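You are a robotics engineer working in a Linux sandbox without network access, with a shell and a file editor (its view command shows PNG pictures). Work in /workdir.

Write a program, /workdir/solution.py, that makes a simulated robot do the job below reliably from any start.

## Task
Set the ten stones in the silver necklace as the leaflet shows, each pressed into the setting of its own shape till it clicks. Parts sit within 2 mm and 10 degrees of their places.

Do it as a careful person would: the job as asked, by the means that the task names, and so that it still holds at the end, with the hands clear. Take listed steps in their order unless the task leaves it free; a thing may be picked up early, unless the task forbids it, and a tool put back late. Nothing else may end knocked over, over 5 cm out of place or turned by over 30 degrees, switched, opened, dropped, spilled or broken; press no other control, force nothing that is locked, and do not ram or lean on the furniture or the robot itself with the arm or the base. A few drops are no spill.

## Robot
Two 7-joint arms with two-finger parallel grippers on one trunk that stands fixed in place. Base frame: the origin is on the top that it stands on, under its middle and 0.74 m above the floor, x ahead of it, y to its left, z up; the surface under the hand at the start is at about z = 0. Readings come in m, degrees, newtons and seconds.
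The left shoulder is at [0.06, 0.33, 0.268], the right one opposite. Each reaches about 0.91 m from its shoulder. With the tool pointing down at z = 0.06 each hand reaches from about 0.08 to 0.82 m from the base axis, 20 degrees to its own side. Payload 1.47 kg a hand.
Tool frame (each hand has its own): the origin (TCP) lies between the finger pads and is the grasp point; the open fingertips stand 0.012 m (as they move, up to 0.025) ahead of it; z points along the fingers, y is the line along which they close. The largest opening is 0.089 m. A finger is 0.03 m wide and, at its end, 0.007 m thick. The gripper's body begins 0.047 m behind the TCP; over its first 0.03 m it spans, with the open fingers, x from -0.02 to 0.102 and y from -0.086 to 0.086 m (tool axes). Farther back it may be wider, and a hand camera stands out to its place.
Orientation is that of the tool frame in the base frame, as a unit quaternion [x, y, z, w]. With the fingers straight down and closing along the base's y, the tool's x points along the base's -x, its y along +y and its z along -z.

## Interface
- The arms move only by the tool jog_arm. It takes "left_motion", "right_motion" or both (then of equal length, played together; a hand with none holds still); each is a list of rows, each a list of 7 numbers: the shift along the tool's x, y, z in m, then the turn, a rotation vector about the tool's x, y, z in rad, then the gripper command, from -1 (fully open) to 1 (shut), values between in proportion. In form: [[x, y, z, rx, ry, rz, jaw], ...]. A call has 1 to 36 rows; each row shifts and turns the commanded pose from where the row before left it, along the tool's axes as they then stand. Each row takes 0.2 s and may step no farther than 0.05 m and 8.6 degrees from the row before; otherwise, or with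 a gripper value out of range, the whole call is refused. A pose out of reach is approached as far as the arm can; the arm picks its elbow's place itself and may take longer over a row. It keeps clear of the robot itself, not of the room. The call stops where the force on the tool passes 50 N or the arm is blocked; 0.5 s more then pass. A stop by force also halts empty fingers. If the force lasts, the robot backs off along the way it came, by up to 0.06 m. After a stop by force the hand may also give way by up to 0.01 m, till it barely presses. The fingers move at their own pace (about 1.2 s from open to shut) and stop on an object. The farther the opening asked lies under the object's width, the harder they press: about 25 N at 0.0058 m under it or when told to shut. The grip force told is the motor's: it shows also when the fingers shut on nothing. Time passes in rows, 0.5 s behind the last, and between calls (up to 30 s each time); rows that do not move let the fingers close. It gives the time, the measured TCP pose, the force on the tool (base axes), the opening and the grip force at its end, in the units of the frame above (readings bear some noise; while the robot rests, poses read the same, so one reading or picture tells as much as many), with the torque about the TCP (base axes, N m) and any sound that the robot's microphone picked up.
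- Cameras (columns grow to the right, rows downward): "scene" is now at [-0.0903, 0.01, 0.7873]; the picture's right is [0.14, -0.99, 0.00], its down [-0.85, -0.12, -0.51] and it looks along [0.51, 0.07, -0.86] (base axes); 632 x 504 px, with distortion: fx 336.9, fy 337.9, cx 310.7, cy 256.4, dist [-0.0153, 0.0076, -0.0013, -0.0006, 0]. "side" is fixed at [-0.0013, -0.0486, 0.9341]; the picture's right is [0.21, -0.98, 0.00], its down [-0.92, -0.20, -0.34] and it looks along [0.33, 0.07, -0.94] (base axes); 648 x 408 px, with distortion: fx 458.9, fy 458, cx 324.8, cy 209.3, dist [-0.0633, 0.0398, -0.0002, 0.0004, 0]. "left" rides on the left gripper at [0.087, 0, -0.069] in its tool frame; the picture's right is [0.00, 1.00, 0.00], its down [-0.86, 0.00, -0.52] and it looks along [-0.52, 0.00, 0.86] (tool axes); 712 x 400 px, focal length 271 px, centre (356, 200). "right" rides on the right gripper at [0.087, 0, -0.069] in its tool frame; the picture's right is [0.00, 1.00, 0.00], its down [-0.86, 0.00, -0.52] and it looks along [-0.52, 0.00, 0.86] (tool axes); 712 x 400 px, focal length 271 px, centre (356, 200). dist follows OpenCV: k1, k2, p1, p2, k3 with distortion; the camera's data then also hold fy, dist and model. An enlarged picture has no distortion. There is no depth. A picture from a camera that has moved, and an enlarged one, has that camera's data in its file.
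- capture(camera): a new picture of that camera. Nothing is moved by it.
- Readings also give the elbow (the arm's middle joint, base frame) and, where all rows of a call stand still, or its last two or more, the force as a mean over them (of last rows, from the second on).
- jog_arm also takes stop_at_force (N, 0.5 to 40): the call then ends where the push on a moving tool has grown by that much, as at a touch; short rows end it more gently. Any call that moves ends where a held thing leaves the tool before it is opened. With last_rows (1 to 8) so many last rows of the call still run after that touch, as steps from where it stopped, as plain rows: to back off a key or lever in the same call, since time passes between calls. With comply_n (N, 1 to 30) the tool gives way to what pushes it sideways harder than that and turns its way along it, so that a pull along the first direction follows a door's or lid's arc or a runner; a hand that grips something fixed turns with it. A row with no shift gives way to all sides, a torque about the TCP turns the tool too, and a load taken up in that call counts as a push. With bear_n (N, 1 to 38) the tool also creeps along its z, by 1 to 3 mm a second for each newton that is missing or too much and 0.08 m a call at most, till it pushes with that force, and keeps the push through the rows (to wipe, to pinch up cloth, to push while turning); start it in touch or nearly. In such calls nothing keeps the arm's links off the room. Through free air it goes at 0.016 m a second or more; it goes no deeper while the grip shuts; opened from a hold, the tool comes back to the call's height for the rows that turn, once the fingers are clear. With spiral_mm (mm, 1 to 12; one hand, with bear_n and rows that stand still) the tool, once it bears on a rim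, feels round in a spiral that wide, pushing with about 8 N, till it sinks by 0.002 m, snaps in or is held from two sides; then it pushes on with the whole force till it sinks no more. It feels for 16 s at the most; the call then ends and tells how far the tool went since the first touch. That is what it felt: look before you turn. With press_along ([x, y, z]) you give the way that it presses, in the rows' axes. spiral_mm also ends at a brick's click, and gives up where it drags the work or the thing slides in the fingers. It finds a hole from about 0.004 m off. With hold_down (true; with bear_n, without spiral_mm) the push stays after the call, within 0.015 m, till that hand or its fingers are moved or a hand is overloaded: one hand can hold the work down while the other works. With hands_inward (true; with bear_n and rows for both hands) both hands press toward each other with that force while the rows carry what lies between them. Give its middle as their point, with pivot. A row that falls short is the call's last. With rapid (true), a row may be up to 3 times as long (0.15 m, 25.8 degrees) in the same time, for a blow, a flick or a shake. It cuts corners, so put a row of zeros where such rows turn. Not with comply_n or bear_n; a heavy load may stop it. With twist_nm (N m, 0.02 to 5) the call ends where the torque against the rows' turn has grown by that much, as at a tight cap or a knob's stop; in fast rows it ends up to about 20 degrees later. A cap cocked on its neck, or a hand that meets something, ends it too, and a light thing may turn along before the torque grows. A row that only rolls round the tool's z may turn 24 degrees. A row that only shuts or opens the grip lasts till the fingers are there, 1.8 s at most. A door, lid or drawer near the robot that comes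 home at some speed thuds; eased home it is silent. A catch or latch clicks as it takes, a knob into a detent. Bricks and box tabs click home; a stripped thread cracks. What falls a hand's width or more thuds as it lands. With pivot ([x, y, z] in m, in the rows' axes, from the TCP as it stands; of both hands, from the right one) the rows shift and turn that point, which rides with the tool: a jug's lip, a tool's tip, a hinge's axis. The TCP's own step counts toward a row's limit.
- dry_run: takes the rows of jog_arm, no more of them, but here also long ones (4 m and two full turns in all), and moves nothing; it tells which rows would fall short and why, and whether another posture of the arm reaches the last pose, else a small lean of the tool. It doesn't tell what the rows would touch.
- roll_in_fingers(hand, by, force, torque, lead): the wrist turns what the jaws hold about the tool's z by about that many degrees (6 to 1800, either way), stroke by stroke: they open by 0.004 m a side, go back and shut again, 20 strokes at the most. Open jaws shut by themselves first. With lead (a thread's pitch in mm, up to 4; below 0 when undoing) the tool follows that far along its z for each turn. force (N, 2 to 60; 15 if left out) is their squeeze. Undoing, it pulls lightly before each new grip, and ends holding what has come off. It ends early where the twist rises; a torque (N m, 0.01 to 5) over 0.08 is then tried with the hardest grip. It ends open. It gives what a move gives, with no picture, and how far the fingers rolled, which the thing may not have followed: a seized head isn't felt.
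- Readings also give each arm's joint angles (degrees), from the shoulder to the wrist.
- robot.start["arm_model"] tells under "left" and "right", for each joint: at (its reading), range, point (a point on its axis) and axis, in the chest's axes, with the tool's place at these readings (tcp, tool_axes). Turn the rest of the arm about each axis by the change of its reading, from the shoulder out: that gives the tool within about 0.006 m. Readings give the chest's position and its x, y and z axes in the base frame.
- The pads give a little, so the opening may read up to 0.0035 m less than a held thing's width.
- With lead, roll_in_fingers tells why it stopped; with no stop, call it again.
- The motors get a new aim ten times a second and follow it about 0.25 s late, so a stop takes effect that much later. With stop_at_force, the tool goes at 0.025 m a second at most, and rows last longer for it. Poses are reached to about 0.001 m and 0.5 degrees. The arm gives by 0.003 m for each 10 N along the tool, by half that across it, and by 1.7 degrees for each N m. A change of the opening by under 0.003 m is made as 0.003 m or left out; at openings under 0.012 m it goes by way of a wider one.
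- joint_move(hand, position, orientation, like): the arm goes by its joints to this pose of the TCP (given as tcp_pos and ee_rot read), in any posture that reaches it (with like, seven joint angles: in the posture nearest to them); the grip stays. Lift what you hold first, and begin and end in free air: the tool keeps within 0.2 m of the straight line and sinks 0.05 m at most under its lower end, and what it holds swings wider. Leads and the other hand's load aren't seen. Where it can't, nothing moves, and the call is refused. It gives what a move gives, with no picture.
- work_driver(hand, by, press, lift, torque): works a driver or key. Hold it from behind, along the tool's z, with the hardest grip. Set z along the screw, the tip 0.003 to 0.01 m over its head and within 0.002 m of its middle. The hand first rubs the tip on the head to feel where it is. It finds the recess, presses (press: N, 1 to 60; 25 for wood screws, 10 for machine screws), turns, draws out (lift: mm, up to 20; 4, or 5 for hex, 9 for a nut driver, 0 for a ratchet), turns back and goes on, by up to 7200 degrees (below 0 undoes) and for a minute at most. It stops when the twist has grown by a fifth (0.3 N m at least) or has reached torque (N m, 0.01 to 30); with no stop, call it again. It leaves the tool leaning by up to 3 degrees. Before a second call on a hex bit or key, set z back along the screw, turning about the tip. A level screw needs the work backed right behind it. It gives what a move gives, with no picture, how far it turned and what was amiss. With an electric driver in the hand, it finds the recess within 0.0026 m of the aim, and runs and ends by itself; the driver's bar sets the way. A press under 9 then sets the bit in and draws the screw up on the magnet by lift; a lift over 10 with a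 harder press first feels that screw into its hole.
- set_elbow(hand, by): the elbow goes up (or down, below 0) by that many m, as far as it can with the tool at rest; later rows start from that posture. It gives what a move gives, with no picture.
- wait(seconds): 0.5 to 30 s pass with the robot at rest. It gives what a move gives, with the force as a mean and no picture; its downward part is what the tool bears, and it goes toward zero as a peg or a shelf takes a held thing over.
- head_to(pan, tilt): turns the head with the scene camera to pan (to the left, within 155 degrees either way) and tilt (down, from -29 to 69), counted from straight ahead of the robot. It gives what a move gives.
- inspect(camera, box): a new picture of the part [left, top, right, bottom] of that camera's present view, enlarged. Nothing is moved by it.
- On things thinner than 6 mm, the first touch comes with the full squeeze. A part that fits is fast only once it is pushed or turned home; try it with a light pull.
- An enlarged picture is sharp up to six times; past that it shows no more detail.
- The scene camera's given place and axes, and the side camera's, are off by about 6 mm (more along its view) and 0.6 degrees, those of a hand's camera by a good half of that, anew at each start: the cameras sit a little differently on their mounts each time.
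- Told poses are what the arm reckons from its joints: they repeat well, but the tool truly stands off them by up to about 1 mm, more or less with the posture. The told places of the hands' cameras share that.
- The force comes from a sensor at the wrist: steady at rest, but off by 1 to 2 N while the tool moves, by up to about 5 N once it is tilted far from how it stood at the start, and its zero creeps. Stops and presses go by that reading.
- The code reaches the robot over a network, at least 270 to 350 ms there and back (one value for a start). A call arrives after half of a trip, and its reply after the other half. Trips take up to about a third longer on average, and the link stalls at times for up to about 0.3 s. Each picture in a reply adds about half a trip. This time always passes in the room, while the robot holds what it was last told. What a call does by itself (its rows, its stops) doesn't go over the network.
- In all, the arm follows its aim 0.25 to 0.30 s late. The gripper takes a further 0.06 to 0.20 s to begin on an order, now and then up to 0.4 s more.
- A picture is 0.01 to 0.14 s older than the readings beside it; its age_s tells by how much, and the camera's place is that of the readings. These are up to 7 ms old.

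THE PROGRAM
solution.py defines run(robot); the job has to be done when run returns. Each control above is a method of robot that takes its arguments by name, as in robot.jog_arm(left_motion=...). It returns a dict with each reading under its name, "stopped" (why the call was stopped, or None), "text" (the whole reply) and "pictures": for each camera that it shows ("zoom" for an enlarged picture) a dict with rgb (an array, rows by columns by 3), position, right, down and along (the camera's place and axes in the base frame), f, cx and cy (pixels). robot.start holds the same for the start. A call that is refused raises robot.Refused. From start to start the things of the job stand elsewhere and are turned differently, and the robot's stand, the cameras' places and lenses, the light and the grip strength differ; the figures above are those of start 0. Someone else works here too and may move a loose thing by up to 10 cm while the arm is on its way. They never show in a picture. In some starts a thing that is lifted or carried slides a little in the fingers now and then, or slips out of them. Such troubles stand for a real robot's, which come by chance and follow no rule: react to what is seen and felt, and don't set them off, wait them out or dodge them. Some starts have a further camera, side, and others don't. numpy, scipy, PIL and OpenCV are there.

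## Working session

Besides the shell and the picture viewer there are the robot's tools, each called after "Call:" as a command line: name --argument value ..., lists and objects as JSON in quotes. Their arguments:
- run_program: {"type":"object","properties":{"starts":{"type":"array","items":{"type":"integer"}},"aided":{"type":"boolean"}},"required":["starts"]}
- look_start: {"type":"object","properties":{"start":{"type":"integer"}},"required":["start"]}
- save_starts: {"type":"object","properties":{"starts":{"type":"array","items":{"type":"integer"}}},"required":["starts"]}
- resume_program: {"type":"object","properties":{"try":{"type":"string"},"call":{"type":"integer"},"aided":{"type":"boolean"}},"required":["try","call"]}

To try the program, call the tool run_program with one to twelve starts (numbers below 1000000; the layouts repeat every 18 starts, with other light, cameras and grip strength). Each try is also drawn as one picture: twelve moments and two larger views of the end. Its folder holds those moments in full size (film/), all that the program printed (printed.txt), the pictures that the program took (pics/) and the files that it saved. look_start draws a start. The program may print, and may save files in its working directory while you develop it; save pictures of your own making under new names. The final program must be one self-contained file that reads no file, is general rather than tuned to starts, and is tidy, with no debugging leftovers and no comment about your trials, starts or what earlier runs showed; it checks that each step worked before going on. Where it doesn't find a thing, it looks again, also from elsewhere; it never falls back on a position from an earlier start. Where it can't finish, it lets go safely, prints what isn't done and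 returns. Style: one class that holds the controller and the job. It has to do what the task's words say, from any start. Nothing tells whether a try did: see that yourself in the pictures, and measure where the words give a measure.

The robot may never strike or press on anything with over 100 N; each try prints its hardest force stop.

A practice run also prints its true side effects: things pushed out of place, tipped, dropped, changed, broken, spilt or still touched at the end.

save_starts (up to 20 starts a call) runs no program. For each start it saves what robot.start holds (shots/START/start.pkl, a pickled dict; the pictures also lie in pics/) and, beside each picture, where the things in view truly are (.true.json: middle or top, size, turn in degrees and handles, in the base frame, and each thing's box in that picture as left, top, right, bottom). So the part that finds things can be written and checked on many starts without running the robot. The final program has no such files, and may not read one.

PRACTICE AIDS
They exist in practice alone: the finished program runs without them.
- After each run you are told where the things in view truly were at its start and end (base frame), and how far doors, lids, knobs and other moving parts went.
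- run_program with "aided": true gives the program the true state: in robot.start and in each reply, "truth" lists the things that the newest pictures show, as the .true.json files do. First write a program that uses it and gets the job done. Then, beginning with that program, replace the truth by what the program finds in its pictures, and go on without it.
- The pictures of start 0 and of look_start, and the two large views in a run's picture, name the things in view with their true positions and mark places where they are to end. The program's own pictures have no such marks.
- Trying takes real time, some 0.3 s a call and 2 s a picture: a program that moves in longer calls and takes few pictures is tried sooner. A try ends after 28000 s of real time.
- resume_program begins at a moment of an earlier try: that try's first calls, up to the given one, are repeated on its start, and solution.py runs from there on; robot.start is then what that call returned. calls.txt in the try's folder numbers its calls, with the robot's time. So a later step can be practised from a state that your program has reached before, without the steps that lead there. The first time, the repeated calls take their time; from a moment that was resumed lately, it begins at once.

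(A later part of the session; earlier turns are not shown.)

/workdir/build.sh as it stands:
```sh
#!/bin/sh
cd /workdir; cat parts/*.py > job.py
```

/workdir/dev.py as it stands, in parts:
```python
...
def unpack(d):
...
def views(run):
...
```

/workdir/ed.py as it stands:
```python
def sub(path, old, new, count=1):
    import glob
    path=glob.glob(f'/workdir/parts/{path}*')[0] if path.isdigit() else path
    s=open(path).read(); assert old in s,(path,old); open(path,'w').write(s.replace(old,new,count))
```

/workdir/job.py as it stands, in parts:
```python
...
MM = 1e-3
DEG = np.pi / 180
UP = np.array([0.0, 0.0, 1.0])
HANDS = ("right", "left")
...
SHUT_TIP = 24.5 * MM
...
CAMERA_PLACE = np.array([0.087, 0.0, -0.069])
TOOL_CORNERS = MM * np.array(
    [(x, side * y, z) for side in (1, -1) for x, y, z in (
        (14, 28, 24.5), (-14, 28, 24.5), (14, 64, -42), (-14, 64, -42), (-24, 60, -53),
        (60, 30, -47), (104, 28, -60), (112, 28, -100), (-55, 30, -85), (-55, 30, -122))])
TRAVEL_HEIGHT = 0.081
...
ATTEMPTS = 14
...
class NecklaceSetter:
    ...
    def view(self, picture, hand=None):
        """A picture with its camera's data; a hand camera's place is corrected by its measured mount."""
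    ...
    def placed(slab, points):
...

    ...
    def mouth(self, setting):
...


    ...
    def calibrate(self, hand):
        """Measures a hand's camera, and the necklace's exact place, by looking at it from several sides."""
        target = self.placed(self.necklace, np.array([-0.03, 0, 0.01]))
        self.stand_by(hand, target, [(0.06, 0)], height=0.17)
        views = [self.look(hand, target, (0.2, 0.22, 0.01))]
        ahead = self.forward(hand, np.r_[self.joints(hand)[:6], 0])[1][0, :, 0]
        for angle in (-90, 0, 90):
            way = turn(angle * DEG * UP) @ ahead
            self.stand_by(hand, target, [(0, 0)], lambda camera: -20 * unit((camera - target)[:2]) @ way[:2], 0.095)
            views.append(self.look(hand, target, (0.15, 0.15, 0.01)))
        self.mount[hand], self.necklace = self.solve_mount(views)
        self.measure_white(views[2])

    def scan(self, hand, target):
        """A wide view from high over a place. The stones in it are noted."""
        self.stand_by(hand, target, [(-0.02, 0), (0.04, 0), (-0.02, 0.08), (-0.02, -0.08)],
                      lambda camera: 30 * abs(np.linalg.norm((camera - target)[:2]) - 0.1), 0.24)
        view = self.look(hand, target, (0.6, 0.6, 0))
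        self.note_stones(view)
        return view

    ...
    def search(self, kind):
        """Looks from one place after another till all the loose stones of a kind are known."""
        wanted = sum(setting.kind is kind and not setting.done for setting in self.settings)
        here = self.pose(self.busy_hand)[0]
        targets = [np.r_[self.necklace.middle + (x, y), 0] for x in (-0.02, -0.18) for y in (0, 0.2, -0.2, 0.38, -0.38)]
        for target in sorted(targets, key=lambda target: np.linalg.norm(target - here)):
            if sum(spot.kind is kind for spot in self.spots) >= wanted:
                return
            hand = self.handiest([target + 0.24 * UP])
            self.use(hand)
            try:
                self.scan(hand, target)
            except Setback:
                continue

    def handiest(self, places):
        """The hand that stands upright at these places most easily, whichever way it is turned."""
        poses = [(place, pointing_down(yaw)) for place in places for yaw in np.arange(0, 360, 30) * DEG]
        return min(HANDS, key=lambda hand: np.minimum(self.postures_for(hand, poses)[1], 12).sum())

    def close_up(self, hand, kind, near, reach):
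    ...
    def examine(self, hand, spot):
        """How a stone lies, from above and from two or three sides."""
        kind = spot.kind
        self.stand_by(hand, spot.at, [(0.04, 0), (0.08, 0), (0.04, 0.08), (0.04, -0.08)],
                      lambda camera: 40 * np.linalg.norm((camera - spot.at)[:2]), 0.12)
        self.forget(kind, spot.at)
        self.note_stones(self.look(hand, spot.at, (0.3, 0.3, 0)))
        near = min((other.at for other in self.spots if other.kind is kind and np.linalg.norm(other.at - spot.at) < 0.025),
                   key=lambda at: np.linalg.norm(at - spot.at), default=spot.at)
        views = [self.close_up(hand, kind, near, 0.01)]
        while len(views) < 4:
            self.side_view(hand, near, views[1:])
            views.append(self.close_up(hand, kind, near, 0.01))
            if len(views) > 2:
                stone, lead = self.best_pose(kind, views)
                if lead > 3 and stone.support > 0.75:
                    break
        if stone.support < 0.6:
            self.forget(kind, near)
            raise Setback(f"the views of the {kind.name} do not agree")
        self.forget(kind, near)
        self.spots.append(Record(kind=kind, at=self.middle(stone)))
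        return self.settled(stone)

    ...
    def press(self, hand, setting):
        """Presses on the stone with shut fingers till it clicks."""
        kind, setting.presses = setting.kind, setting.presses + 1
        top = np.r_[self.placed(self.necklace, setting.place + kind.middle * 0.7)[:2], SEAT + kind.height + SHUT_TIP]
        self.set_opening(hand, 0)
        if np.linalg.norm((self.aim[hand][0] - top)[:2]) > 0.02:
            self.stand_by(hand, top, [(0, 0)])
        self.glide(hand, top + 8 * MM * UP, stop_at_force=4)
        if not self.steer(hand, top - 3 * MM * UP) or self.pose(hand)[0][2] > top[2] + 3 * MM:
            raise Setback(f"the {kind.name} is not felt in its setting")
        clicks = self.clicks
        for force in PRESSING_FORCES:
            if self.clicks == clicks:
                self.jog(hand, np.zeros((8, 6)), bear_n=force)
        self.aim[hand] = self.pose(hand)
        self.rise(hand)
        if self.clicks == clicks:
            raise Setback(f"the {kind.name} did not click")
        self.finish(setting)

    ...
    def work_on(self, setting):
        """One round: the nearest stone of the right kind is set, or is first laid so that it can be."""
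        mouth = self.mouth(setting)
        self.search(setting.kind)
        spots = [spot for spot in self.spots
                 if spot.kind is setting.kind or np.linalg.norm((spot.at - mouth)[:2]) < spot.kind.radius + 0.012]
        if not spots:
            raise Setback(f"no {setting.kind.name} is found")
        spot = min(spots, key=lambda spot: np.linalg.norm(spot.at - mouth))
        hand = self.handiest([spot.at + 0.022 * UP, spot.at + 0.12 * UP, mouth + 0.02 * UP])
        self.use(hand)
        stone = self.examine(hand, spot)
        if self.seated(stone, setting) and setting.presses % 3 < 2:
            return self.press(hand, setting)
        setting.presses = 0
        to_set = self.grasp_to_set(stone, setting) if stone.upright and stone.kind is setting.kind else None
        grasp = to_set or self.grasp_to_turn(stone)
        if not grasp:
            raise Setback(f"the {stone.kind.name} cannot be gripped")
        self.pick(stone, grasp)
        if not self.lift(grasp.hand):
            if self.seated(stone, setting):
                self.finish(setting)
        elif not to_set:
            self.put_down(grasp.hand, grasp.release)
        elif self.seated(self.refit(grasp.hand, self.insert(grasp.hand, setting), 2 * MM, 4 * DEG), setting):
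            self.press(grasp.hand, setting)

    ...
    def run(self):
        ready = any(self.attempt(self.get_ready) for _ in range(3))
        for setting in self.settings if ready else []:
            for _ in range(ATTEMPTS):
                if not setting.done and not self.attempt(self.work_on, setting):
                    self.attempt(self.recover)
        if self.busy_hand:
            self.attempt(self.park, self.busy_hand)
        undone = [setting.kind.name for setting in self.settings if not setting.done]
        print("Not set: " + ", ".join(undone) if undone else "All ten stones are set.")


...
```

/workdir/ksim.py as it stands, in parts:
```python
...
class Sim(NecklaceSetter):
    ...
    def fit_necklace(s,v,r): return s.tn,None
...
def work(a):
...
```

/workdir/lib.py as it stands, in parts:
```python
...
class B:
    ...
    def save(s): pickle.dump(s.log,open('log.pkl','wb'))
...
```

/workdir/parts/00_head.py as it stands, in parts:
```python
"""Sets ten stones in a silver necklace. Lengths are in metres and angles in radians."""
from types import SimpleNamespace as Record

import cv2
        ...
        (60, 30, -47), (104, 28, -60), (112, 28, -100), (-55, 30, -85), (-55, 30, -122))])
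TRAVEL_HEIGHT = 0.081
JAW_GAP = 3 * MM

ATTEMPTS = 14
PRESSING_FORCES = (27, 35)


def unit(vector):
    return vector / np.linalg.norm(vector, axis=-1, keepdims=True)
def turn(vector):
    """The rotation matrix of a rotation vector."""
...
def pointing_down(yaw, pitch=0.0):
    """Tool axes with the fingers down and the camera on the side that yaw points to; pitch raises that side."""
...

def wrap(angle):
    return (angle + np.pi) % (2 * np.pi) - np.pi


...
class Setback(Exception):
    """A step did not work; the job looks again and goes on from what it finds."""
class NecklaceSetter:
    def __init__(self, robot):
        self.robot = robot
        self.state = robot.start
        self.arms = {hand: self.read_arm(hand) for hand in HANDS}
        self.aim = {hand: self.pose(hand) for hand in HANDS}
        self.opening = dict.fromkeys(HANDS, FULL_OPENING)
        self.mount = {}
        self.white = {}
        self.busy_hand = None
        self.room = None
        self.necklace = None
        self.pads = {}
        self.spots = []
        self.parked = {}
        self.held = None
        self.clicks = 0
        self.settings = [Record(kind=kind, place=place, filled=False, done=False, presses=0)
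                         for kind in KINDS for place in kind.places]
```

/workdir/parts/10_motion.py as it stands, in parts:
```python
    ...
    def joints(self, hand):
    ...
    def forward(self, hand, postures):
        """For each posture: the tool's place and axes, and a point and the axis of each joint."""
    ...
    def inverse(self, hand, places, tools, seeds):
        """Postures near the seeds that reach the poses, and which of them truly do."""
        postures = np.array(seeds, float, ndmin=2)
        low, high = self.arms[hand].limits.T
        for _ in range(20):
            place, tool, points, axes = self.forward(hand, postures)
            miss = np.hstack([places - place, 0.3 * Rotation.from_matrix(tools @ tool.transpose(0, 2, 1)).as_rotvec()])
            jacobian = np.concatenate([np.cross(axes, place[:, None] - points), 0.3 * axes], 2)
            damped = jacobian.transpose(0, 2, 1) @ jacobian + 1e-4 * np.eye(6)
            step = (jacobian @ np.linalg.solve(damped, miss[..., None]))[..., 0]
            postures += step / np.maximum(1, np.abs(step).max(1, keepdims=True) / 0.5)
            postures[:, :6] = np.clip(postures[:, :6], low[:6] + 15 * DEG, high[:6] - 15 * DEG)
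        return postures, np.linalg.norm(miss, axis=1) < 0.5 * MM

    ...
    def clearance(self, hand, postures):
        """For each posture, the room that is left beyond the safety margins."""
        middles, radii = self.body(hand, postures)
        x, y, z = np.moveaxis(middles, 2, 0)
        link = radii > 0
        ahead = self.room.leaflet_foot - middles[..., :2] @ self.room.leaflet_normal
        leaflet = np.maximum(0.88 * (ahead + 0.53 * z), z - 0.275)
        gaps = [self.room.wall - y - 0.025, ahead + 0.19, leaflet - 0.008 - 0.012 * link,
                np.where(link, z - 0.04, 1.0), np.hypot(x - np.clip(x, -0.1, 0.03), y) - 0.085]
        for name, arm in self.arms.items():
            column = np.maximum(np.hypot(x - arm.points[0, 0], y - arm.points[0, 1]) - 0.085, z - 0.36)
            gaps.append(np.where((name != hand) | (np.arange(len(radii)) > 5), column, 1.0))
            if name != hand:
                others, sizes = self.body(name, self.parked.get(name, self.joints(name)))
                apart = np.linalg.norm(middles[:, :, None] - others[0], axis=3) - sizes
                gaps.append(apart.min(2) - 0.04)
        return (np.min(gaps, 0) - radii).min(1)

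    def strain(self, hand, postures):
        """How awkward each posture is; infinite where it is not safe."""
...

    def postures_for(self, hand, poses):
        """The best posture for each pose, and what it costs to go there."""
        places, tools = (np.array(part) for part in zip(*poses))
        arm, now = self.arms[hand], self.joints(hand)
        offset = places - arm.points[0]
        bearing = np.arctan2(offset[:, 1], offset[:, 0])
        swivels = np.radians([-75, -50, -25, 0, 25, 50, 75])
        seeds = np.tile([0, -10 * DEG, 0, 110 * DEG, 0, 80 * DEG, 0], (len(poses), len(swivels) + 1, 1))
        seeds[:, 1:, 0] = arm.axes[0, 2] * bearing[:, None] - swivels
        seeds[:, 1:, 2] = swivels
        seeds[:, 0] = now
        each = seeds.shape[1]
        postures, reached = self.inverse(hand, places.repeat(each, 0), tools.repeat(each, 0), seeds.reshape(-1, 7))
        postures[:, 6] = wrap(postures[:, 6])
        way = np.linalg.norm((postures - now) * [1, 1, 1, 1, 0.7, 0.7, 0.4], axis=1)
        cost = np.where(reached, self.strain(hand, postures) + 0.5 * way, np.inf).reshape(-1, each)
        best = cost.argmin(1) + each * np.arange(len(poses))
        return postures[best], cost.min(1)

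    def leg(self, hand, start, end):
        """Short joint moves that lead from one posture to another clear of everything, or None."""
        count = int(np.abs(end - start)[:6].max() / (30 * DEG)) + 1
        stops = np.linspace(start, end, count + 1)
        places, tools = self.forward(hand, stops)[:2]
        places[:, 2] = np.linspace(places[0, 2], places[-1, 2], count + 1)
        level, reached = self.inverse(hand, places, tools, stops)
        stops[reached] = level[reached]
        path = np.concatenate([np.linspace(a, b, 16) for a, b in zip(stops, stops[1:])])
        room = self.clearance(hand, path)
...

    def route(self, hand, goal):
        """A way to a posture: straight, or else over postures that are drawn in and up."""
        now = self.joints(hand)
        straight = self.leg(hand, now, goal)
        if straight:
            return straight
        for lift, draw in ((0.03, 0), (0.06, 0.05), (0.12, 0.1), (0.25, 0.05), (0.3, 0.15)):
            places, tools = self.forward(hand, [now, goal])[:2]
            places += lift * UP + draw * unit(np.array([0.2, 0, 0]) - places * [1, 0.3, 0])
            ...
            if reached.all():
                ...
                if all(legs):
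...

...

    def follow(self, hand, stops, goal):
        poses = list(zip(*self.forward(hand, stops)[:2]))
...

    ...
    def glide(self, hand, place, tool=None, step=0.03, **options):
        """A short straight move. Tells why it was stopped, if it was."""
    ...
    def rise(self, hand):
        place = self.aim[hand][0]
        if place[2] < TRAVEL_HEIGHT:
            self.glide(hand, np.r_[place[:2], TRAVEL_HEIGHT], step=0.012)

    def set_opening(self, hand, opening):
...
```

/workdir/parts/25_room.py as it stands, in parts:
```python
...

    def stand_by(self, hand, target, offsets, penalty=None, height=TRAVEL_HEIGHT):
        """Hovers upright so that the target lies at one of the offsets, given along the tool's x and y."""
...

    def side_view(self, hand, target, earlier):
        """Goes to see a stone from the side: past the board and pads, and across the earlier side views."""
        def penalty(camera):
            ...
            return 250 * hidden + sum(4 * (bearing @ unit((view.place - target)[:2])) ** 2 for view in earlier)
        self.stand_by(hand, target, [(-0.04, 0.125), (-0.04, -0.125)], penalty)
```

```bash
cd /workdir; export OMP_NUM_THREADS=1 OPENBLAS_NUM_THREADS=1; cp -r parts parts_v1; cat > /tmp/e1.py <<'EOF'
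from ed import sub
sub('00','from types import SimpleNamespace as Record\n','import heapq\nfrom types import SimpleNamespace as Record\n')
sub('00','TRAVEL_HEIGHT = 0.081\n','TRAVEL_HEIGHT = 0.081\nJOINT_WEIGHTS = np.array([1, 1, 1, 1, 0.7, 0.7, 0.4])\n')
sub('00','def wrap(angle):','''def above(pose):
    """A pose, raised if need be till the whole gripper is clear of the work."""
    place, tool = pose
    return place + max(0, TRAVEL_HEIGHT - SHUT_TIP - place[2] - (TOOL_CORNERS @ tool[2]).min()) * UP, tool


def wrap(angle):''')
sub('00','        self.clicks = 0\n','        self.clicks = 0\n        self.random = np.random.default_rng(0)\n        self.variety = 0\n')
sub('10','''            jacobian = np.concatenate''','''            if np.abs(miss).max() < 0.02 * MM:
                break
            jacobian = np.concatenate''')
sub('10','''        gaps = [self.room.wall - y - 0.025, ahead + 0.19, leaflet - 0.008 - 0.012 * link,
                np.where(link, z - 0.04, 1.0), np.hypot(x - np.clip(x, -0.1, 0.03), y) - 0.085]
''','''        mast_foot = np.maximum(np.hypot(x, y) - 0.055, z - 0.07)
        mast_plate = np.linalg.norm(middles - np.clip(middles, (-0.11, -0.025, 0.07), (0.08, 0.025, 0.105)), axis=2)
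        mast_post = np.hypot(x - np.clip(x, -0.1, -0.01 - 0.1 * np.maximum(z - 0.1, 0)), y) - 0.03
        gaps = [self.room.wall - y - 0.025, ahead + 0.19, leaflet - 0.008 - 0.012 * link,
                np.where(link, z - 0.04, 1.0), mast_foot - 0.02, mast_plate - 0.015, mast_post - 0.02]
''')
s=open('parts/10_motion.py').read()
a=s.index('    def postures_for'); b=s.index('    def leg')
s=s[:a]+'''    def postures_for(self, hand, poses):
        """For each pose, the best posture above it from which it is reached, and what it costs to go there."""
        places, tools = (np.array(part) for part in zip(*poses))
        arm, now = self.arms[hand], self.joints(hand)
        offset = places - 0.2 * tools[..., 2] - arm.points[0]
        bearing = np.arctan2(offset[:, 1], offset[:, 0])
        swivels = np.radians([-100, -75, -50, -25, 0, 25, 50, 75, 100])
        seeds = np.tile([0, -10 * DEG, 0, 110 * DEG, 0, 80 * DEG, 0], (len(poses), len(swivels) + 1, 1))
        seeds[:, 1:, 0] = arm.axes[0, 2] * bearing[:, None] - swivels
        seeds[:, 1:, 2] = swivels
        seeds[:, 0] = now
        each, seeds = seeds.shape[1], seeds.reshape(-1, 7)
        highs = np.repeat([above(pose)[0] for pose in poses], each, 0)
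        places, tools = places.repeat(each, 0), tools.repeat(each, 0)
        _, facing, _, axes = self.forward(hand, seeds)
        seeds[:, 6] += (Rotation.from_matrix(tools @ facing.transpose(0, 2, 1)).as_rotvec() * axes[:, 6]).sum(1)
        postures, reached = self.inverse(hand, places, tools, seeds)
        postures[:, 6] = wrap(postures[:, 6])
        cost = np.where(reached, self.strain(hand, postures), np.inf)
        low = np.isfinite(cost) & (highs[:, 2] > places[:, 2])
        if low.any():
            postures[low], reached = self.inverse(hand, highs[low], tools[low], postures[low])
            cost[low] = np.maximum(cost[low], np.where(reached, self.strain(hand, postures[low]), np.inf))
        cost = (cost + 0.5 * np.linalg.norm((postures - now) * JOINT_WEIGHTS, axis=1)).reshape(-1, each)
        best = cost.argmin(1) + each * np.arange(len(poses))
        return postures[best], cost.min(1) + self.variety * self.random.random(len(poses))

'''+s[b:]
a=s.index('    def route'); b=s.index('    def follow')
s=s[:a]+'''    def detours(self, hand, start, end):
        """Safe postures for a way to lead over: both ends drawn in and up, and others all round."""
        places, tools = self.forward(hand, [start, end])[:2]
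        inward = unit(np.array([0.2, 0, 0]) - places * [1, 0.3, 0])
        places = np.vstack([places + lift * UP + draw * inward
                            for lift, draw in ((0.03, 0), (0.06, 0.05), (0.12, 0), (0.12, 0.1), (0.25, 0.05))])
        raised, reached = self.inverse(hand, places, np.tile(tools, (5, 1, 1)), [start, end] * 5)
        strays = np.linspace(start, end, 300) + self.random.normal(0, 30 * DEG, (300, 7))
        places, tools = self.forward(hand, strays)[:2]
        strays = strays[(places[:, 2] > 0.12) & (tools[:, 2, 2] < -0.3) & (self.strain(hand, strays) < 4)]
        raised = raised[reached & (self.clearance(hand, raised) > 0)]
        return np.vstack([raised, self.random.permutation(strays)[:40]])

    def route(self, hand, goal):
        """Short joint moves to a posture: straight if that way is free, else by a short detour; or None."""
        now = self.joints(hand)
        straight = self.leg(hand, now, goal)
        if straight:
            return straight
        nodes = np.vstack([now, goal, self.detours(hand, now, goal)])
        lengths = np.linalg.norm((nodes[:, None] - nodes) * JOINT_WEIGHTS, axis=2) + 0.2
        lengths[1, 1] = 0
        ways, untried = {}, [(0, 0, 0, 0)]
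        while untried and 1 not in ways:
            _, length, start, end = heapq.heappop(untried)
            stops = None if end in ways else self.leg(hand, nodes[start], nodes[end]) if end else []
            if stops is not None:
                ways[end] = ways.get(start, []) + stops
                for other, step in enumerate(lengths[end]):
                    heapq.heappush(untried, (length + step + 1.5 * lengths[other, 1], length + step, end, other))
        return ways.get(1)

    # ---------------------------------------------------------------------- moving

    def travel(self, hand, poses, penalties=0.0):
        """Goes through free air to the handiest of the poses, or above it if it is low, and tells which one."""
        postures, cost = self.postures_for(hand, poses)
        cost = cost + penalties
        for index in np.argsort(cost)[:min(5, np.isfinite(cost).sum())]:
            stops = self.route(hand, postures[index])
            if stops and self.follow(hand, stops, above(poses[index])):
                return index
        raise Setback(f"the {hand} arm finds no free way")

'''+s[b:]
open('parts/10_motion.py','w').write(s)
sub('10','''        place = self.aim[hand][0]
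        if place[2] < TRAVEL_HEIGHT:
            self.glide(hand, np.r_[place[:2], TRAVEL_HEIGHT], step=0.012)
''','''        place = above(self.aim[hand])[0]
        if place[2] > self.aim[hand][0][2] + 0.1 * MM:
            self.glide(hand, place, step=0.012)
''')
EOF
python /tmp/e1.py 2>&1 || PYTHONPATH=/workdir python /tmp/e1.py; ./build.sh; python -c "
from dev import *
j=NecklaceSetter(Dummy); print(np.degrees(j.arms['left'].limits).T)
"; time python ksim.py 0
```

```text
[[-175. -116. -175.   -3. -175.  -95. -175.]
 [ 175.  118.  175.  181.  175.  178.  175.]]
(0, 0) 315 calls 19s All ten stones are set. | relay ambe t0 r c5 p0>0 play0.8; relay carn t90 l c10 p0>60 play0.0
(1, 0) 370 calls 32s All ten stones are set. | relay turq t0 r c4 p0>0 play2.0; relay jade t39 l c5 p-20>10 play0.3; relay carn t146 r c24 p0>60 play0.5; relay carn t90 r c9 p60>-10 play0.0
(2, 0) 373 calls 27s All ten stones are set. | relay amet t177 l c30 p-20>60 play1.1; relay amet t90 r c9 p-10>60 play1.1; relay lapi t179 r c21 p60>-20 play-0.0; relay lapi t90 l c8 p-20>50 play-0.0
(3, 0) 298 calls 14s All ten stones are set. | relay turq t35 r c5 p30>0 play1.0
(4, 0) 350 calls 27s All ten stones are set. | relay amet t48 r c7 p20>-20 play0.9; relay lapi t0 r c3 p0>0 play-0.0; relay carn t0 r c3 p10>10 play0.0
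(5, 0) 310 calls 21s Not set: lapis | SETBACK lapi left arm finds no free way examine/stand_by x6; relay carn t89 l c20 p-30>-30 play0.0; relay carn t90 r c10 p-10>60 play0.0
(6, 0) 355 calls 30s All ten stones are set. | relay turq t24 l c5 p0>20 play0.3; relay amet t0 r c3 p0>0 play1.5; relay lapi t47 l c7 p30>-10 play1.6; relay carn t0 r c4 p-10>-10 play0.0
(7, 0) 298 calls 15s All ten stones are set. | relay carn t0 r c3 p-10>-10 play0.0
(8, 0) 410 calls 33s All ten stones are set. | relay amet t31 r c5 p10>-20 play0.2; relay amet t0 l c4 p-10>-10 play0.5; relay lapi t179 l c37 p-30>50 play2.0; DROP 13; relay lapi t90 l c12 p0>60 play2.0; relay carn t90 r c10 p0>60 play0.0
(9, 0) 345 calls 28s All ten stones are set. | relay turq t23 l c4 p0>10 play0.0; relay amet t179 l c24 p-20>60 play0.4; relay amet t90 l c8 p-20>50 play0.4
(10, 0) 323 calls 21s All ten stones are set. | relay carn t142 l c20 p50>0 play0.0; relay carn t90 l c8 p60>-10 play-0.0
(11, 0) 307 calls 28s All ten stones are set. | relay amet t37 r c4 p-20>10 play0.5; relay lapi t0 r c5 p0>0 play0.0
(12, 0) 312 calls 22s Not set: lapis | relay ambe t20 l c2 p20>0 play0.0; relay amet t0 r c4 p0>0 play2.2; SETBACK lapi right arm finds no free wa examine/stand_by x6
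(13, 0) 333 calls 32s All ten stones are set. | relay amet t34 r c5 p-30>0 play1.6; relay lapi t35 l c7 p-30>0 play0.9; relay carn t90 l c8 p60>-10 play0.0
(14, 0) 361 calls 31s All ten stones are set. | relay amet t43 r c8 p0>-30 play1.4; relay carn t0 r c7 p10>10 play0.0; relay carn t90 r c10 p60>-10 play0.0
(15, 0) 349 calls 27s All ten stones are set. | relay lapi t0 r c5 p0>0 play2.0; relay carn t179 r c23 p60>-20 play0.0; relay carn t90 l c10 p-10>60 play0.0
(16, 0) 323 calls 24s Not set: lapis | relay ambe t34 r c9 p-30>0 play3.0; relay amet t40 r c8 p-30>0 play2.3; SETBACK lapi left arm finds no free way examine/stand_by x6
(17, 0) 310 calls 19s All ten stones are set. | relay amet t0 r c4 p10>10 play0.1; relay lapi t89 r c11 p0>60 play1.2
real	3m51.168s
user	6m25.404s
sys	0m12.405s
```

```bash
cd /workdir; export OMP_NUM_THREADS=1 OPENBLAS_NUM_THREADS=1 PYTHONPATH=/workdir; cat > /tmp/e2.py <<'EOF'
from ed import sub
sub('00','def above(pose):','''def stands(target, offsets, height):
    """Upright tool poses at one height from which a target lies at one of the offsets along the tool's x and y."""
    return [(np.r_[target[:2] - tool[:2, :2] @ offset, height], tool)
            for tool in map(pointing_down, np.arange(0, 360, 15) * DEG) for offset in offsets]


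def above(pose):''')
sub('00','JAW_GAP = 3 * MM\n','''JAW_GAP = 3 * MM

# Where a thing lies along the tool's x and y, and how high the tool stands, for each kind of view.
WIDE_VIEW = [(-0.02, 0), (0.04, 0), (-0.02, 0.08), (-0.02, -0.08), (-0.1, 0)], 0.24
TOP_VIEW = [(0.04, 0), (0.08, 0), (0.04, 0.08), (0.04, -0.08), (0.13, 0)], 0.12
SIDE_VIEW = [(-0.04, 0.125), (-0.04, -0.125)], TRAVEL_HEIGHT
''')
s=open('parts/25_room.py').read()
a=s.index('    def stand_by'); b=s.index('    def side_view')
s=s[:a]+'''    def stand_by(self, hand, poses, penalty):
        """Goes to one of the poses, minding a penalty on where the hand's camera then is."""
        self.travel(hand, poses, np.array([penalty(place + tool @ CAMERA_PLACE) for place, tool in poses]))

'''+s[b:]
open('parts/25_room.py','w').write(s)
sub('25','self.stand_by(hand, target, [(-0.04, 0.125), (-0.04, -0.125)], penalty)','self.stand_by(hand, stands(target, *SIDE_VIEW), penalty)')
sub('55','self.stand_by(hand, target, [(0.06, 0)], height=0.17)','self.travel(hand, stands(target, [(0.06, 0)], 0.17))')
sub('55','self.stand_by(hand, target, [(0, 0)], lambda camera: -20 * unit((camera - target)[:2]) @ way[:2], 0.095)','self.stand_by(hand, stands(target, [(0, 0)], 0.095), lambda camera: -20 * unit((camera - target)[:2]) @ way[:2])')
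sub('55','''        self.stand_by(hand, target, [(-0.02, 0), (0.04, 0), (-0.02, 0.08), (-0.02, -0.08)],
                      lambda camera: 30 * abs(np.linalg.norm((camera - target)[:2]) - 0.1), 0.24)
''','''        self.stand_by(hand, stands(target, *WIDE_VIEW), lambda camera: 30 * abs(np.linalg.norm((camera - target)[:2]) - 0.1))
''')
sub('55','hand = self.handiest([target + 0.24 * UP])','hand = self.handiest(stands(target, *WIDE_VIEW))')
sub('55','''    def handiest(self, places):
        """The hand that stands upright at these places most easily, whichever way it is turned."""
        poses = [(place, pointing_down(yaw)) for place in places for yaw in np.arange(0, 360, 30) * DEG]
        return min(HANDS, key=lambda hand: np.minimum(self.postures_for(hand, poses)[1], 12).sum())
''','''    def handiest(self, needed, *wished):
        """The hand that reaches most of the poses with ease; it must reach some of each needed group."""
        def trouble(hand):
            costs = [self.postures_for(hand, poses)[1] for poses in (*needed, *wished)]
            return (sum(np.minimum(cost, 12).mean() for cost in costs) + 3 * self.variety * self.random.random()
                    + sum(100 * max(0, 4 - np.isfinite(cost).sum()) for cost in costs[:len(needed)]))
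        return min(HANDS, key=trouble)
''')
sub('55','hand = self.handiest(stands(target, *WIDE_VIEW))','hand = self.handiest([stands(target, *WIDE_VIEW)])')
sub('55','''        self.stand_by(hand, spot.at, [(0.04, 0), (0.08, 0), (0.04, 0.08), (0.04, -0.08)],
                      lambda camera: 40 * np.linalg.norm((camera - spot.at)[:2]), 0.12)
''','''        self.stand_by(hand, stands(spot.at, *TOP_VIEW), lambda camera: 40 * np.linalg.norm((camera - spot.at)[:2]))
''')
sub('60','hand = self.handiest([spot.at + 0.022 * UP, spot.at + 0.12 * UP, mouth + 0.02 * UP])','''hand = self.handiest([stands(spot.at, *TOP_VIEW), stands(spot.at, *SIDE_VIEW)],
                             *(stands(place, [(0, 0)], place[2] + 0.022) for place in (spot.at, mouth)))''')
sub('60','self.stand_by(hand, top, [(0, 0)])','self.travel(hand, stands(top, [(0, 0)], TRAVEL_HEIGHT))')
sub('60','''            for _ in range(ATTEMPTS):
                if not setting.done''','''            for attempt in range(ATTEMPTS):
                self.variety = max(0, attempt - 3)
                if not setting.done''')
EOF
python /tmp/e2.py; ./build.sh; time python ksim.py 0 5 12 16 8; python ksim.py 1 | cut -c1-330
```

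```text
Traceback (most recent call last):
  File "/workdir/ksim.py", line 1, in <module>
    from dev import *
  File "/workdir/dev.py", line 2, in <module>
    from job import *
  File "/workdir/job.py", line 5, in <module>
    import cv2
ModuleNotFoundError: No module named 'cv2'

real	0m0.452s
user	0m0.217s
sys	0m0.033s
Traceback (most recent call last):
  File "/workdir/ksim.py", line 1, in <module>
    from dev import *
  File "/workdir/dev.py", line 2, in <module>
    from job import *
  File "/workdir/job.py", line 5, in <module>
    import cv2
ModuleNotFoundError: No module named 'cv2'
```

```bash
cd /workdir; export OMP_NUM_THREADS=1 OPENBLAS_NUM_THREADS=1; time python ksim.py 0 5 12 16 8; python ksim.py 1 | cut -c1-330
```

```text
(5, 0) 368 calls 32s All ten stones are set. | relay lapi t0 r c4 p-20>-20 play0.0; relay carn t89 l c20 p-30>-30 play0.0; relay carn t90 r c10 p-10>60 play0.0
(12, 0) 361 calls 34s All ten stones are set. | relay ambe t20 l c2 p20>0 play0.0; relay amet t0 r c4 p0>0 play2.2; relay lapi t0 l c3 p-10>-10 play0.0
(16, 0) 397 calls 47s All ten stones are set. | relay ambe t34 r c9 p-30>0 play3.0; relay ambe t0 r c2 p0>0 play0.0; relay amet t40 r c8 p-30>0 play2.3; relay lapi t91 r c23 p-30>0 play-0.0; relay lapi t90 r c10 p-10>60 play0.8
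(8, 0) 412 calls 48s All ten stones are set. | relay amet t31 r c5 p10>-20 play0.2; relay amet t0 l c4 p-10>-10 play0.5; relay lapi t179 l c37 p-30>50 play2.0; DROP 13; relay lapi t90 l c12 p0>60 play2.0; relay carn t90 r c10 p0>60 play0.0
(0, 1) 339 calls 32s All ten stones are set. | relay ambe t0 l c7 p0>0 play2.5; relay jade t0 r c8 p0>0 play2.8; relay carn t90 l c10 p0>60 play0.0
(1, 1) 401 calls 43s All ten stones are set. | relay turq t0 r c4 p0>0 play1.5; relay jade t39 r c5 p20>-10 play0.3; relay lapi t0 l c7 p0>0 play2.0; relay carn t146 r c24 p0>60 play0.5; relay carn t90 r c9 p60>-10 play0.0
(2, 1) 378 calls 37s All ten stones are set. | relay amet t177 l c29 p-20>60 play1.1; relay amet t90 r c9 p-10>60 play1.1; relay lapi t179 r c21 p60>-20 play-0.0; relay lapi t90 l c8 p-20>50 play-0.0
(3, 1) 309 calls 23s All ten stones are set. | relay turq t35 r c5 p30>0 play1.0
(4, 1) 362 calls 36s All ten stones are set. | relay amet t48 r c6 p20>-20 play0.9; relay lapi t0 r c2 p0>0 play-0.0; relay carn t0 r c3 p10>10 play0.0
(5, 1) 370 calls 38s All ten stones are set. | relay lapi t0 r c3 p-10>-10 play0.0; relay carn t89 l c20 p-30>-30 play0.0; relay carn t90 r c10 p-10>60 play0.0
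(6, 1) 355 calls 37s All ten stones are set. | relay turq t24 r c5 p20>0 play0.3; relay lapi t47 l c8 p30>-10 play1.6; relay carn t0 r c4 p-10>-10 play0.0
(7, 1) 324 calls 30s All ten stones are set. | relay jade t0 r c3 p0>0 play1.9; relay carn t0 r c3 p-10>-10 play0.0
(8, 1) 414 calls 38s All ten stones are set. | relay amet t31 r c5 p10>-20 play0.2; relay amet t0 l c5 p-10>-10 play1.1; relay lapi t179 l c37 p-30>50 play2.0; DROP 13; relay lapi t90 l c12 p0>60 play2.0; jog short [ 0.2641 -0.1614  0.0593] x2; relay carn t90 r c10 p0>60 play0.0
(9, 1) 373 calls 38s All ten stones are set. | relay turq t23 r c4 p10>-10 play0.0; relay amet t179 l c24 p-20>60 play0.4; relay amet t90 r c8 p-20>50 play0.4; relay lapi t0 r c2 p0>0 play-0.0
(10, 1) 343 calls 27s All ten stones are set. | relay carn t142 l c20 p50>0 play0.0; relay carn t90 l c8 p60>-10 play-0.0
(11, 1) 338 calls 28s All ten stones are set. | relay amet t37 l c5 p20>-10 play0.5; relay lapi t0 r c5 p0>0 play0.0
(12, 1) 345 calls 33s All ten stones are set. | relay ambe t20 l c2 p20>0 play0.0; relay lapi t0 l c3 p-10>-10 play0.0
(13, 1) 336 calls 36s All ten stones are set. | relay amet t34 l c6 p30>0 play1.6; relay lapi t35 l c8 p-30>0 play0.9; relay carn t90 l c9 p60>-10 play0.0
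(14, 1) 373 calls 32s All ten stones are set. | relay amet t43 r c8 p0>-30 play1.4; relay carn t0 r c7 p0>0 play0.0; relay carn t90 r c10 p60>-10 play0.0
(15, 1) 378 calls 42s All ten stones are set. | relay lapi t0 r c2 p0>0 play0.0; relay carn t179 r c23 p60>-20 play0.0; relay carn t90 l c10 p-10>60 play0.0
(16, 1) 399 calls 41s All ten stones are set. | relay ambe t34 r c9 p-30>0 play3.0; relay ambe t0 r c2 p0>0 play0.0; relay amet t40 r c8 p-30>0 play2.3; relay lapi t91 r c23 p-30>0 play-0.0; relay lapi t90 r c10 p-10>60 play0.8
(17, 1) 334 calls 28s All ten stones are set. | relay amet t0 l c5 p-20>-20 play-0.0; relay lapi t89 r c12 p0>60 play1.2
real	1m23.113s
user	2m14.956s
sys	0m4.349s
```

```bash
cd /workdir; export OMP_NUM_THREADS=1 OPENBLAS_NUM_THREADS=1; ls runs; cat mont.py; cat > t_neck.py <<'EOF'
from dev import *
from mont import *
import sys
ims=[]
for run in sys.argv[1:]:
  for d in views(run):
    if d.tag.startswith('insert'):
        v=unpack(d.view); j=NecklaceSetter(Dummy); j.necklace=d.necklace; j.white=d.white
        for s,f in zip(j.settings,d.filled): s.filled=f
        s=min(j.settings,key=lambda s:np.linalg.norm(j.mouth(s)-d.middle))
        cam=(v.place-[*j.necklace.middle,0])@turn(j.necklace.yaw*UP)
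        try:
            n,e=j.fit_necklace(v,0.012)
            m=j.placed(n,s.place)-j.placed(j.necklace,s.place)
            own=(np.linalg.norm(e[0][:,:2]-s.place[:2],axis=1)<s.kind.radius+0.003)&(e[0][:,2]>0.022)
            print(run,d.n,s.kind.name[:4],'cam',(cam[:2]/MM).round(),'edges',len(e[0]),'own',own.sum(),'shift',(m/MM).round(1),'yaw %.2f'%((n.yaw-j.necklace.yaw)/DEG))
        except Setback as x: print(run,d.n,s.kind.name[:4],'cam',(cam[:2]/MM).round(),x); e=None
        if s.kind.name=='carnelian':
            im=v.rgb.copy()
            if e:
                for p in e[1]: cv2.circle(im,(int(p[0]),int(p[1])),2,(255,0,0),-1)
            ims.append(im)
ims=ims[:6]
from PIL import Image
Image.fromarray(np.vstack([np.hstack((ims+[ims[0]*0])[i:i+2]) for i in range(0,len(ims),2)])).save('v/neck.png')
EOF
python t_neck.py 017_start2 017_start8 018_start16 | cut -c1-130
```

```text
002_start2
003_start0
004_start0
005_start0
006_start17
007_start0
008_start0
009_start0
010_start16
011_start16
012_start16
013_start19
013_start20
013_start21
013_start22
013_start23
013_start26
013_start27
013_start28
013_start31
013_start32
013_start33
013_start35
014_start0
014_start18
015_start0
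015_start18
016_start0
017_start1
017_start16
017_start2
017_start8
018_start16
import cv2,numpy as np
def montage(ims,cols,name,size=None,labels=None):
    ims=[np.ascontiguousarray(i) for i in ims]
    if size: ims=[cv2.resize(i,size,interpolation=cv2.INTER_AREA) for i in ims]
    H=max(i.shape[0] for i in ims);W=max(i.shape[1] for i in ims)
    out=np.zeros((H*((len(ims)+cols-1)//cols),W*cols,3),np.uint8)
    for k,i in enumerate(ims):
        i=i.copy()
        if labels: cv2.putText(i,str(labels[k]),(3,14),0,0.45,(255,255,0),1)
        out[k//cols*H:k//cols*H+i.shape[0],k%cols*W:k%cols*W+i.shape[1]]=i
    cv2.imwrite(name,out[...,::-1])
def gam(i,g=0.7): return (255*(i/255.)**g).astype(np.uint8)
017_start2 51 turq cam [31. 14.] edges 213 own 3 shift [-0.3  0.3 -0.3] yaw 0.04
017_start2 85 ambe cam [-175.  -33.] edges 127 own 4 shift [ 0.2 -0.4  0.1] yaw 0.17
017_start2 177 amet cam [41. 40.] edges 157 own 4 shift [ 0.4 -0.1 -0. ] yaw -0.19
017_start2 227 amet cam [ 42. -37.] edges 142 own 4 shift [ 0.1 -0.2  0.2] yaw 0.06
017_start2 263 jade cam [-22. 154.] edges 73 own 5 shift [ 0.7 -2.2 -0.3] yaw 0.09
017_start2 294 jade cam [-23.  25.] edges 84 own 5 shift [-0.5  0.5 -0.1] yaw -0.15
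017_start2 383 lapi cam [ 77. 125.] edges 109 own 8 shift [-0.9  1.2  0.3] yaw -0.04
017_start2 418 lapi cam [  82. -128.] edges 86 own 8 shift [ 0.9 -1.4  0.5] yaw 0.30
017_start2 442 lapi cam [  81. -129.] edges 84 own 8 shift [ 0.   0.1 -0.2] yaw -0.04
017_start2 474 carn cam [ 35. 178.] edges 45 own 6 shift [ 0.8 -0.2 -0.4] yaw -0.01
017_start2 506 carn cam [ 129. -114.] the necklace's edges are not clear
017_start2 530 carn cam [ 113. -135.] the necklace's edges are not clear
017_start2 554 carn cam [ 119. -123.] the necklace's edges are not clear
017_start2 578 carn cam [ 120. -123.] the necklace's edges are not clear
017_start2 603 carn cam [ 113. -133.] the necklace's edges are not clear
017_start2 627 carn cam [ 118. -124.] the necklace's edges are not clear
017_start2 652 carn cam [ 119. -122.] the necklace's edges are not clear
017_start2 675 carn cam [ 122. -112.] edges 42 own 6 shift [-0.4 -0.2  1. ] yaw -0.29
017_start8 80 turq cam [35.  5.] edges 184 own 3 shift [ 0.6 -0.2 -0. ] yaw 0.45
017_start8 419 amet cam [46. 43.] edges 159 own 4 shift [0.3 0.2 0.1] yaw -0.01
017_start8 474 amet cam [ 40. -52.] edges 155 own 3 shift [-1.  -0.6  0.4] yaw -0.23
017_start8 503 amet cam [ 41. -40.] edges 128 own 4 shift [ 0.2  0.2 -0.2] yaw -0.09
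017_start8 540 jade cam [-27. 154.] edges 78 own 5 shift [ 0.7 -0.  -1. ] yaw 0.29
017_start8 1048 carn cam [123. 102.] edges 97 own 6 shift [-0.5 -0.1  0.3] yaw -0.05
017_start8 1090 carn cam [120. -89.] the necklace is not in view
017_start8 1118 carn cam [ 96. -21.] edges 135 own 5 shift [0.5 0.3 0.7] yaw 0.08Traceback (most recent call last):
  File "/workdir/t_neck.py", line 6, in <module>
    for d in views(run):
             ~~~~~^^^^^
  File "/workdir/dev.py", line 31, in views
    with open(glob.glob(f'/workdir/runs/{run}*/views.pkl')[0],'rb') as f:
              ~~~~~~~~~~~~~~~~~~~~~~~~~~~~~~~~~~~~~~~~~~~~^^^
IndexError: list index out of range
```

```bash
cd /workdir; export OMP_NUM_THREADS=1 OPENBLAS_NUM_THREADS=1; ls -la runs/018_start16 runs/017_start2| head -30; python t_neck.py 017_start2 >/dev/null
```

```text
runs/017_start2:
total 54508
drwxr-xr-x  4 agent agent     4096 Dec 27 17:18 .
drwxr-xr-x 35 agent agent     4096 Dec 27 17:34 ..
-rw-r--r--  1 agent agent    14385 Jan  1  1970 calls.txt
drwxr-xr-x  2 agent agent     4096 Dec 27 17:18 film
-rw-r--r--  1 agent agent  1218106 Jan  1  1970 film.png
-rw-r--r--  1 agent agent    20070 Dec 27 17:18 out.txt
drwxr-xr-x  2 agent agent    12288 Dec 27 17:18 pics
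-rw-r--r--  1 agent agent      377 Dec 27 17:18 printed.txt
-rw-r--r--  1 agent agent       65 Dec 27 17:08 solution.py
-rw-r--r--  1 agent agent 54516386 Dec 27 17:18 views.pkl

runs/018_start16:
total 2476
drwxr-xr-x  4 agent agent    4096 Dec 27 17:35 .
drwxr-xr-x 35 agent agent    4096 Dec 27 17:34 ..
-rw-r--r--  1 agent agent     347 Jan  1  1970 calls.txt
-rw-r--r--  1 agent agent 1523385 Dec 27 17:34 data.pkl
drwxr-xr-x  2 agent agent    4096 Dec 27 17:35 film
-rw-r--r--  1 agent agent  985256 Jan  1  1970 film.png
drwxr-xr-x  2 agent agent    4096 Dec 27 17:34 pics
-rw-r--r--  1 agent agent       0 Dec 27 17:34 printed.txt
-rw-r--r--  1 agent agent     880 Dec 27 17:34 solution.py
```

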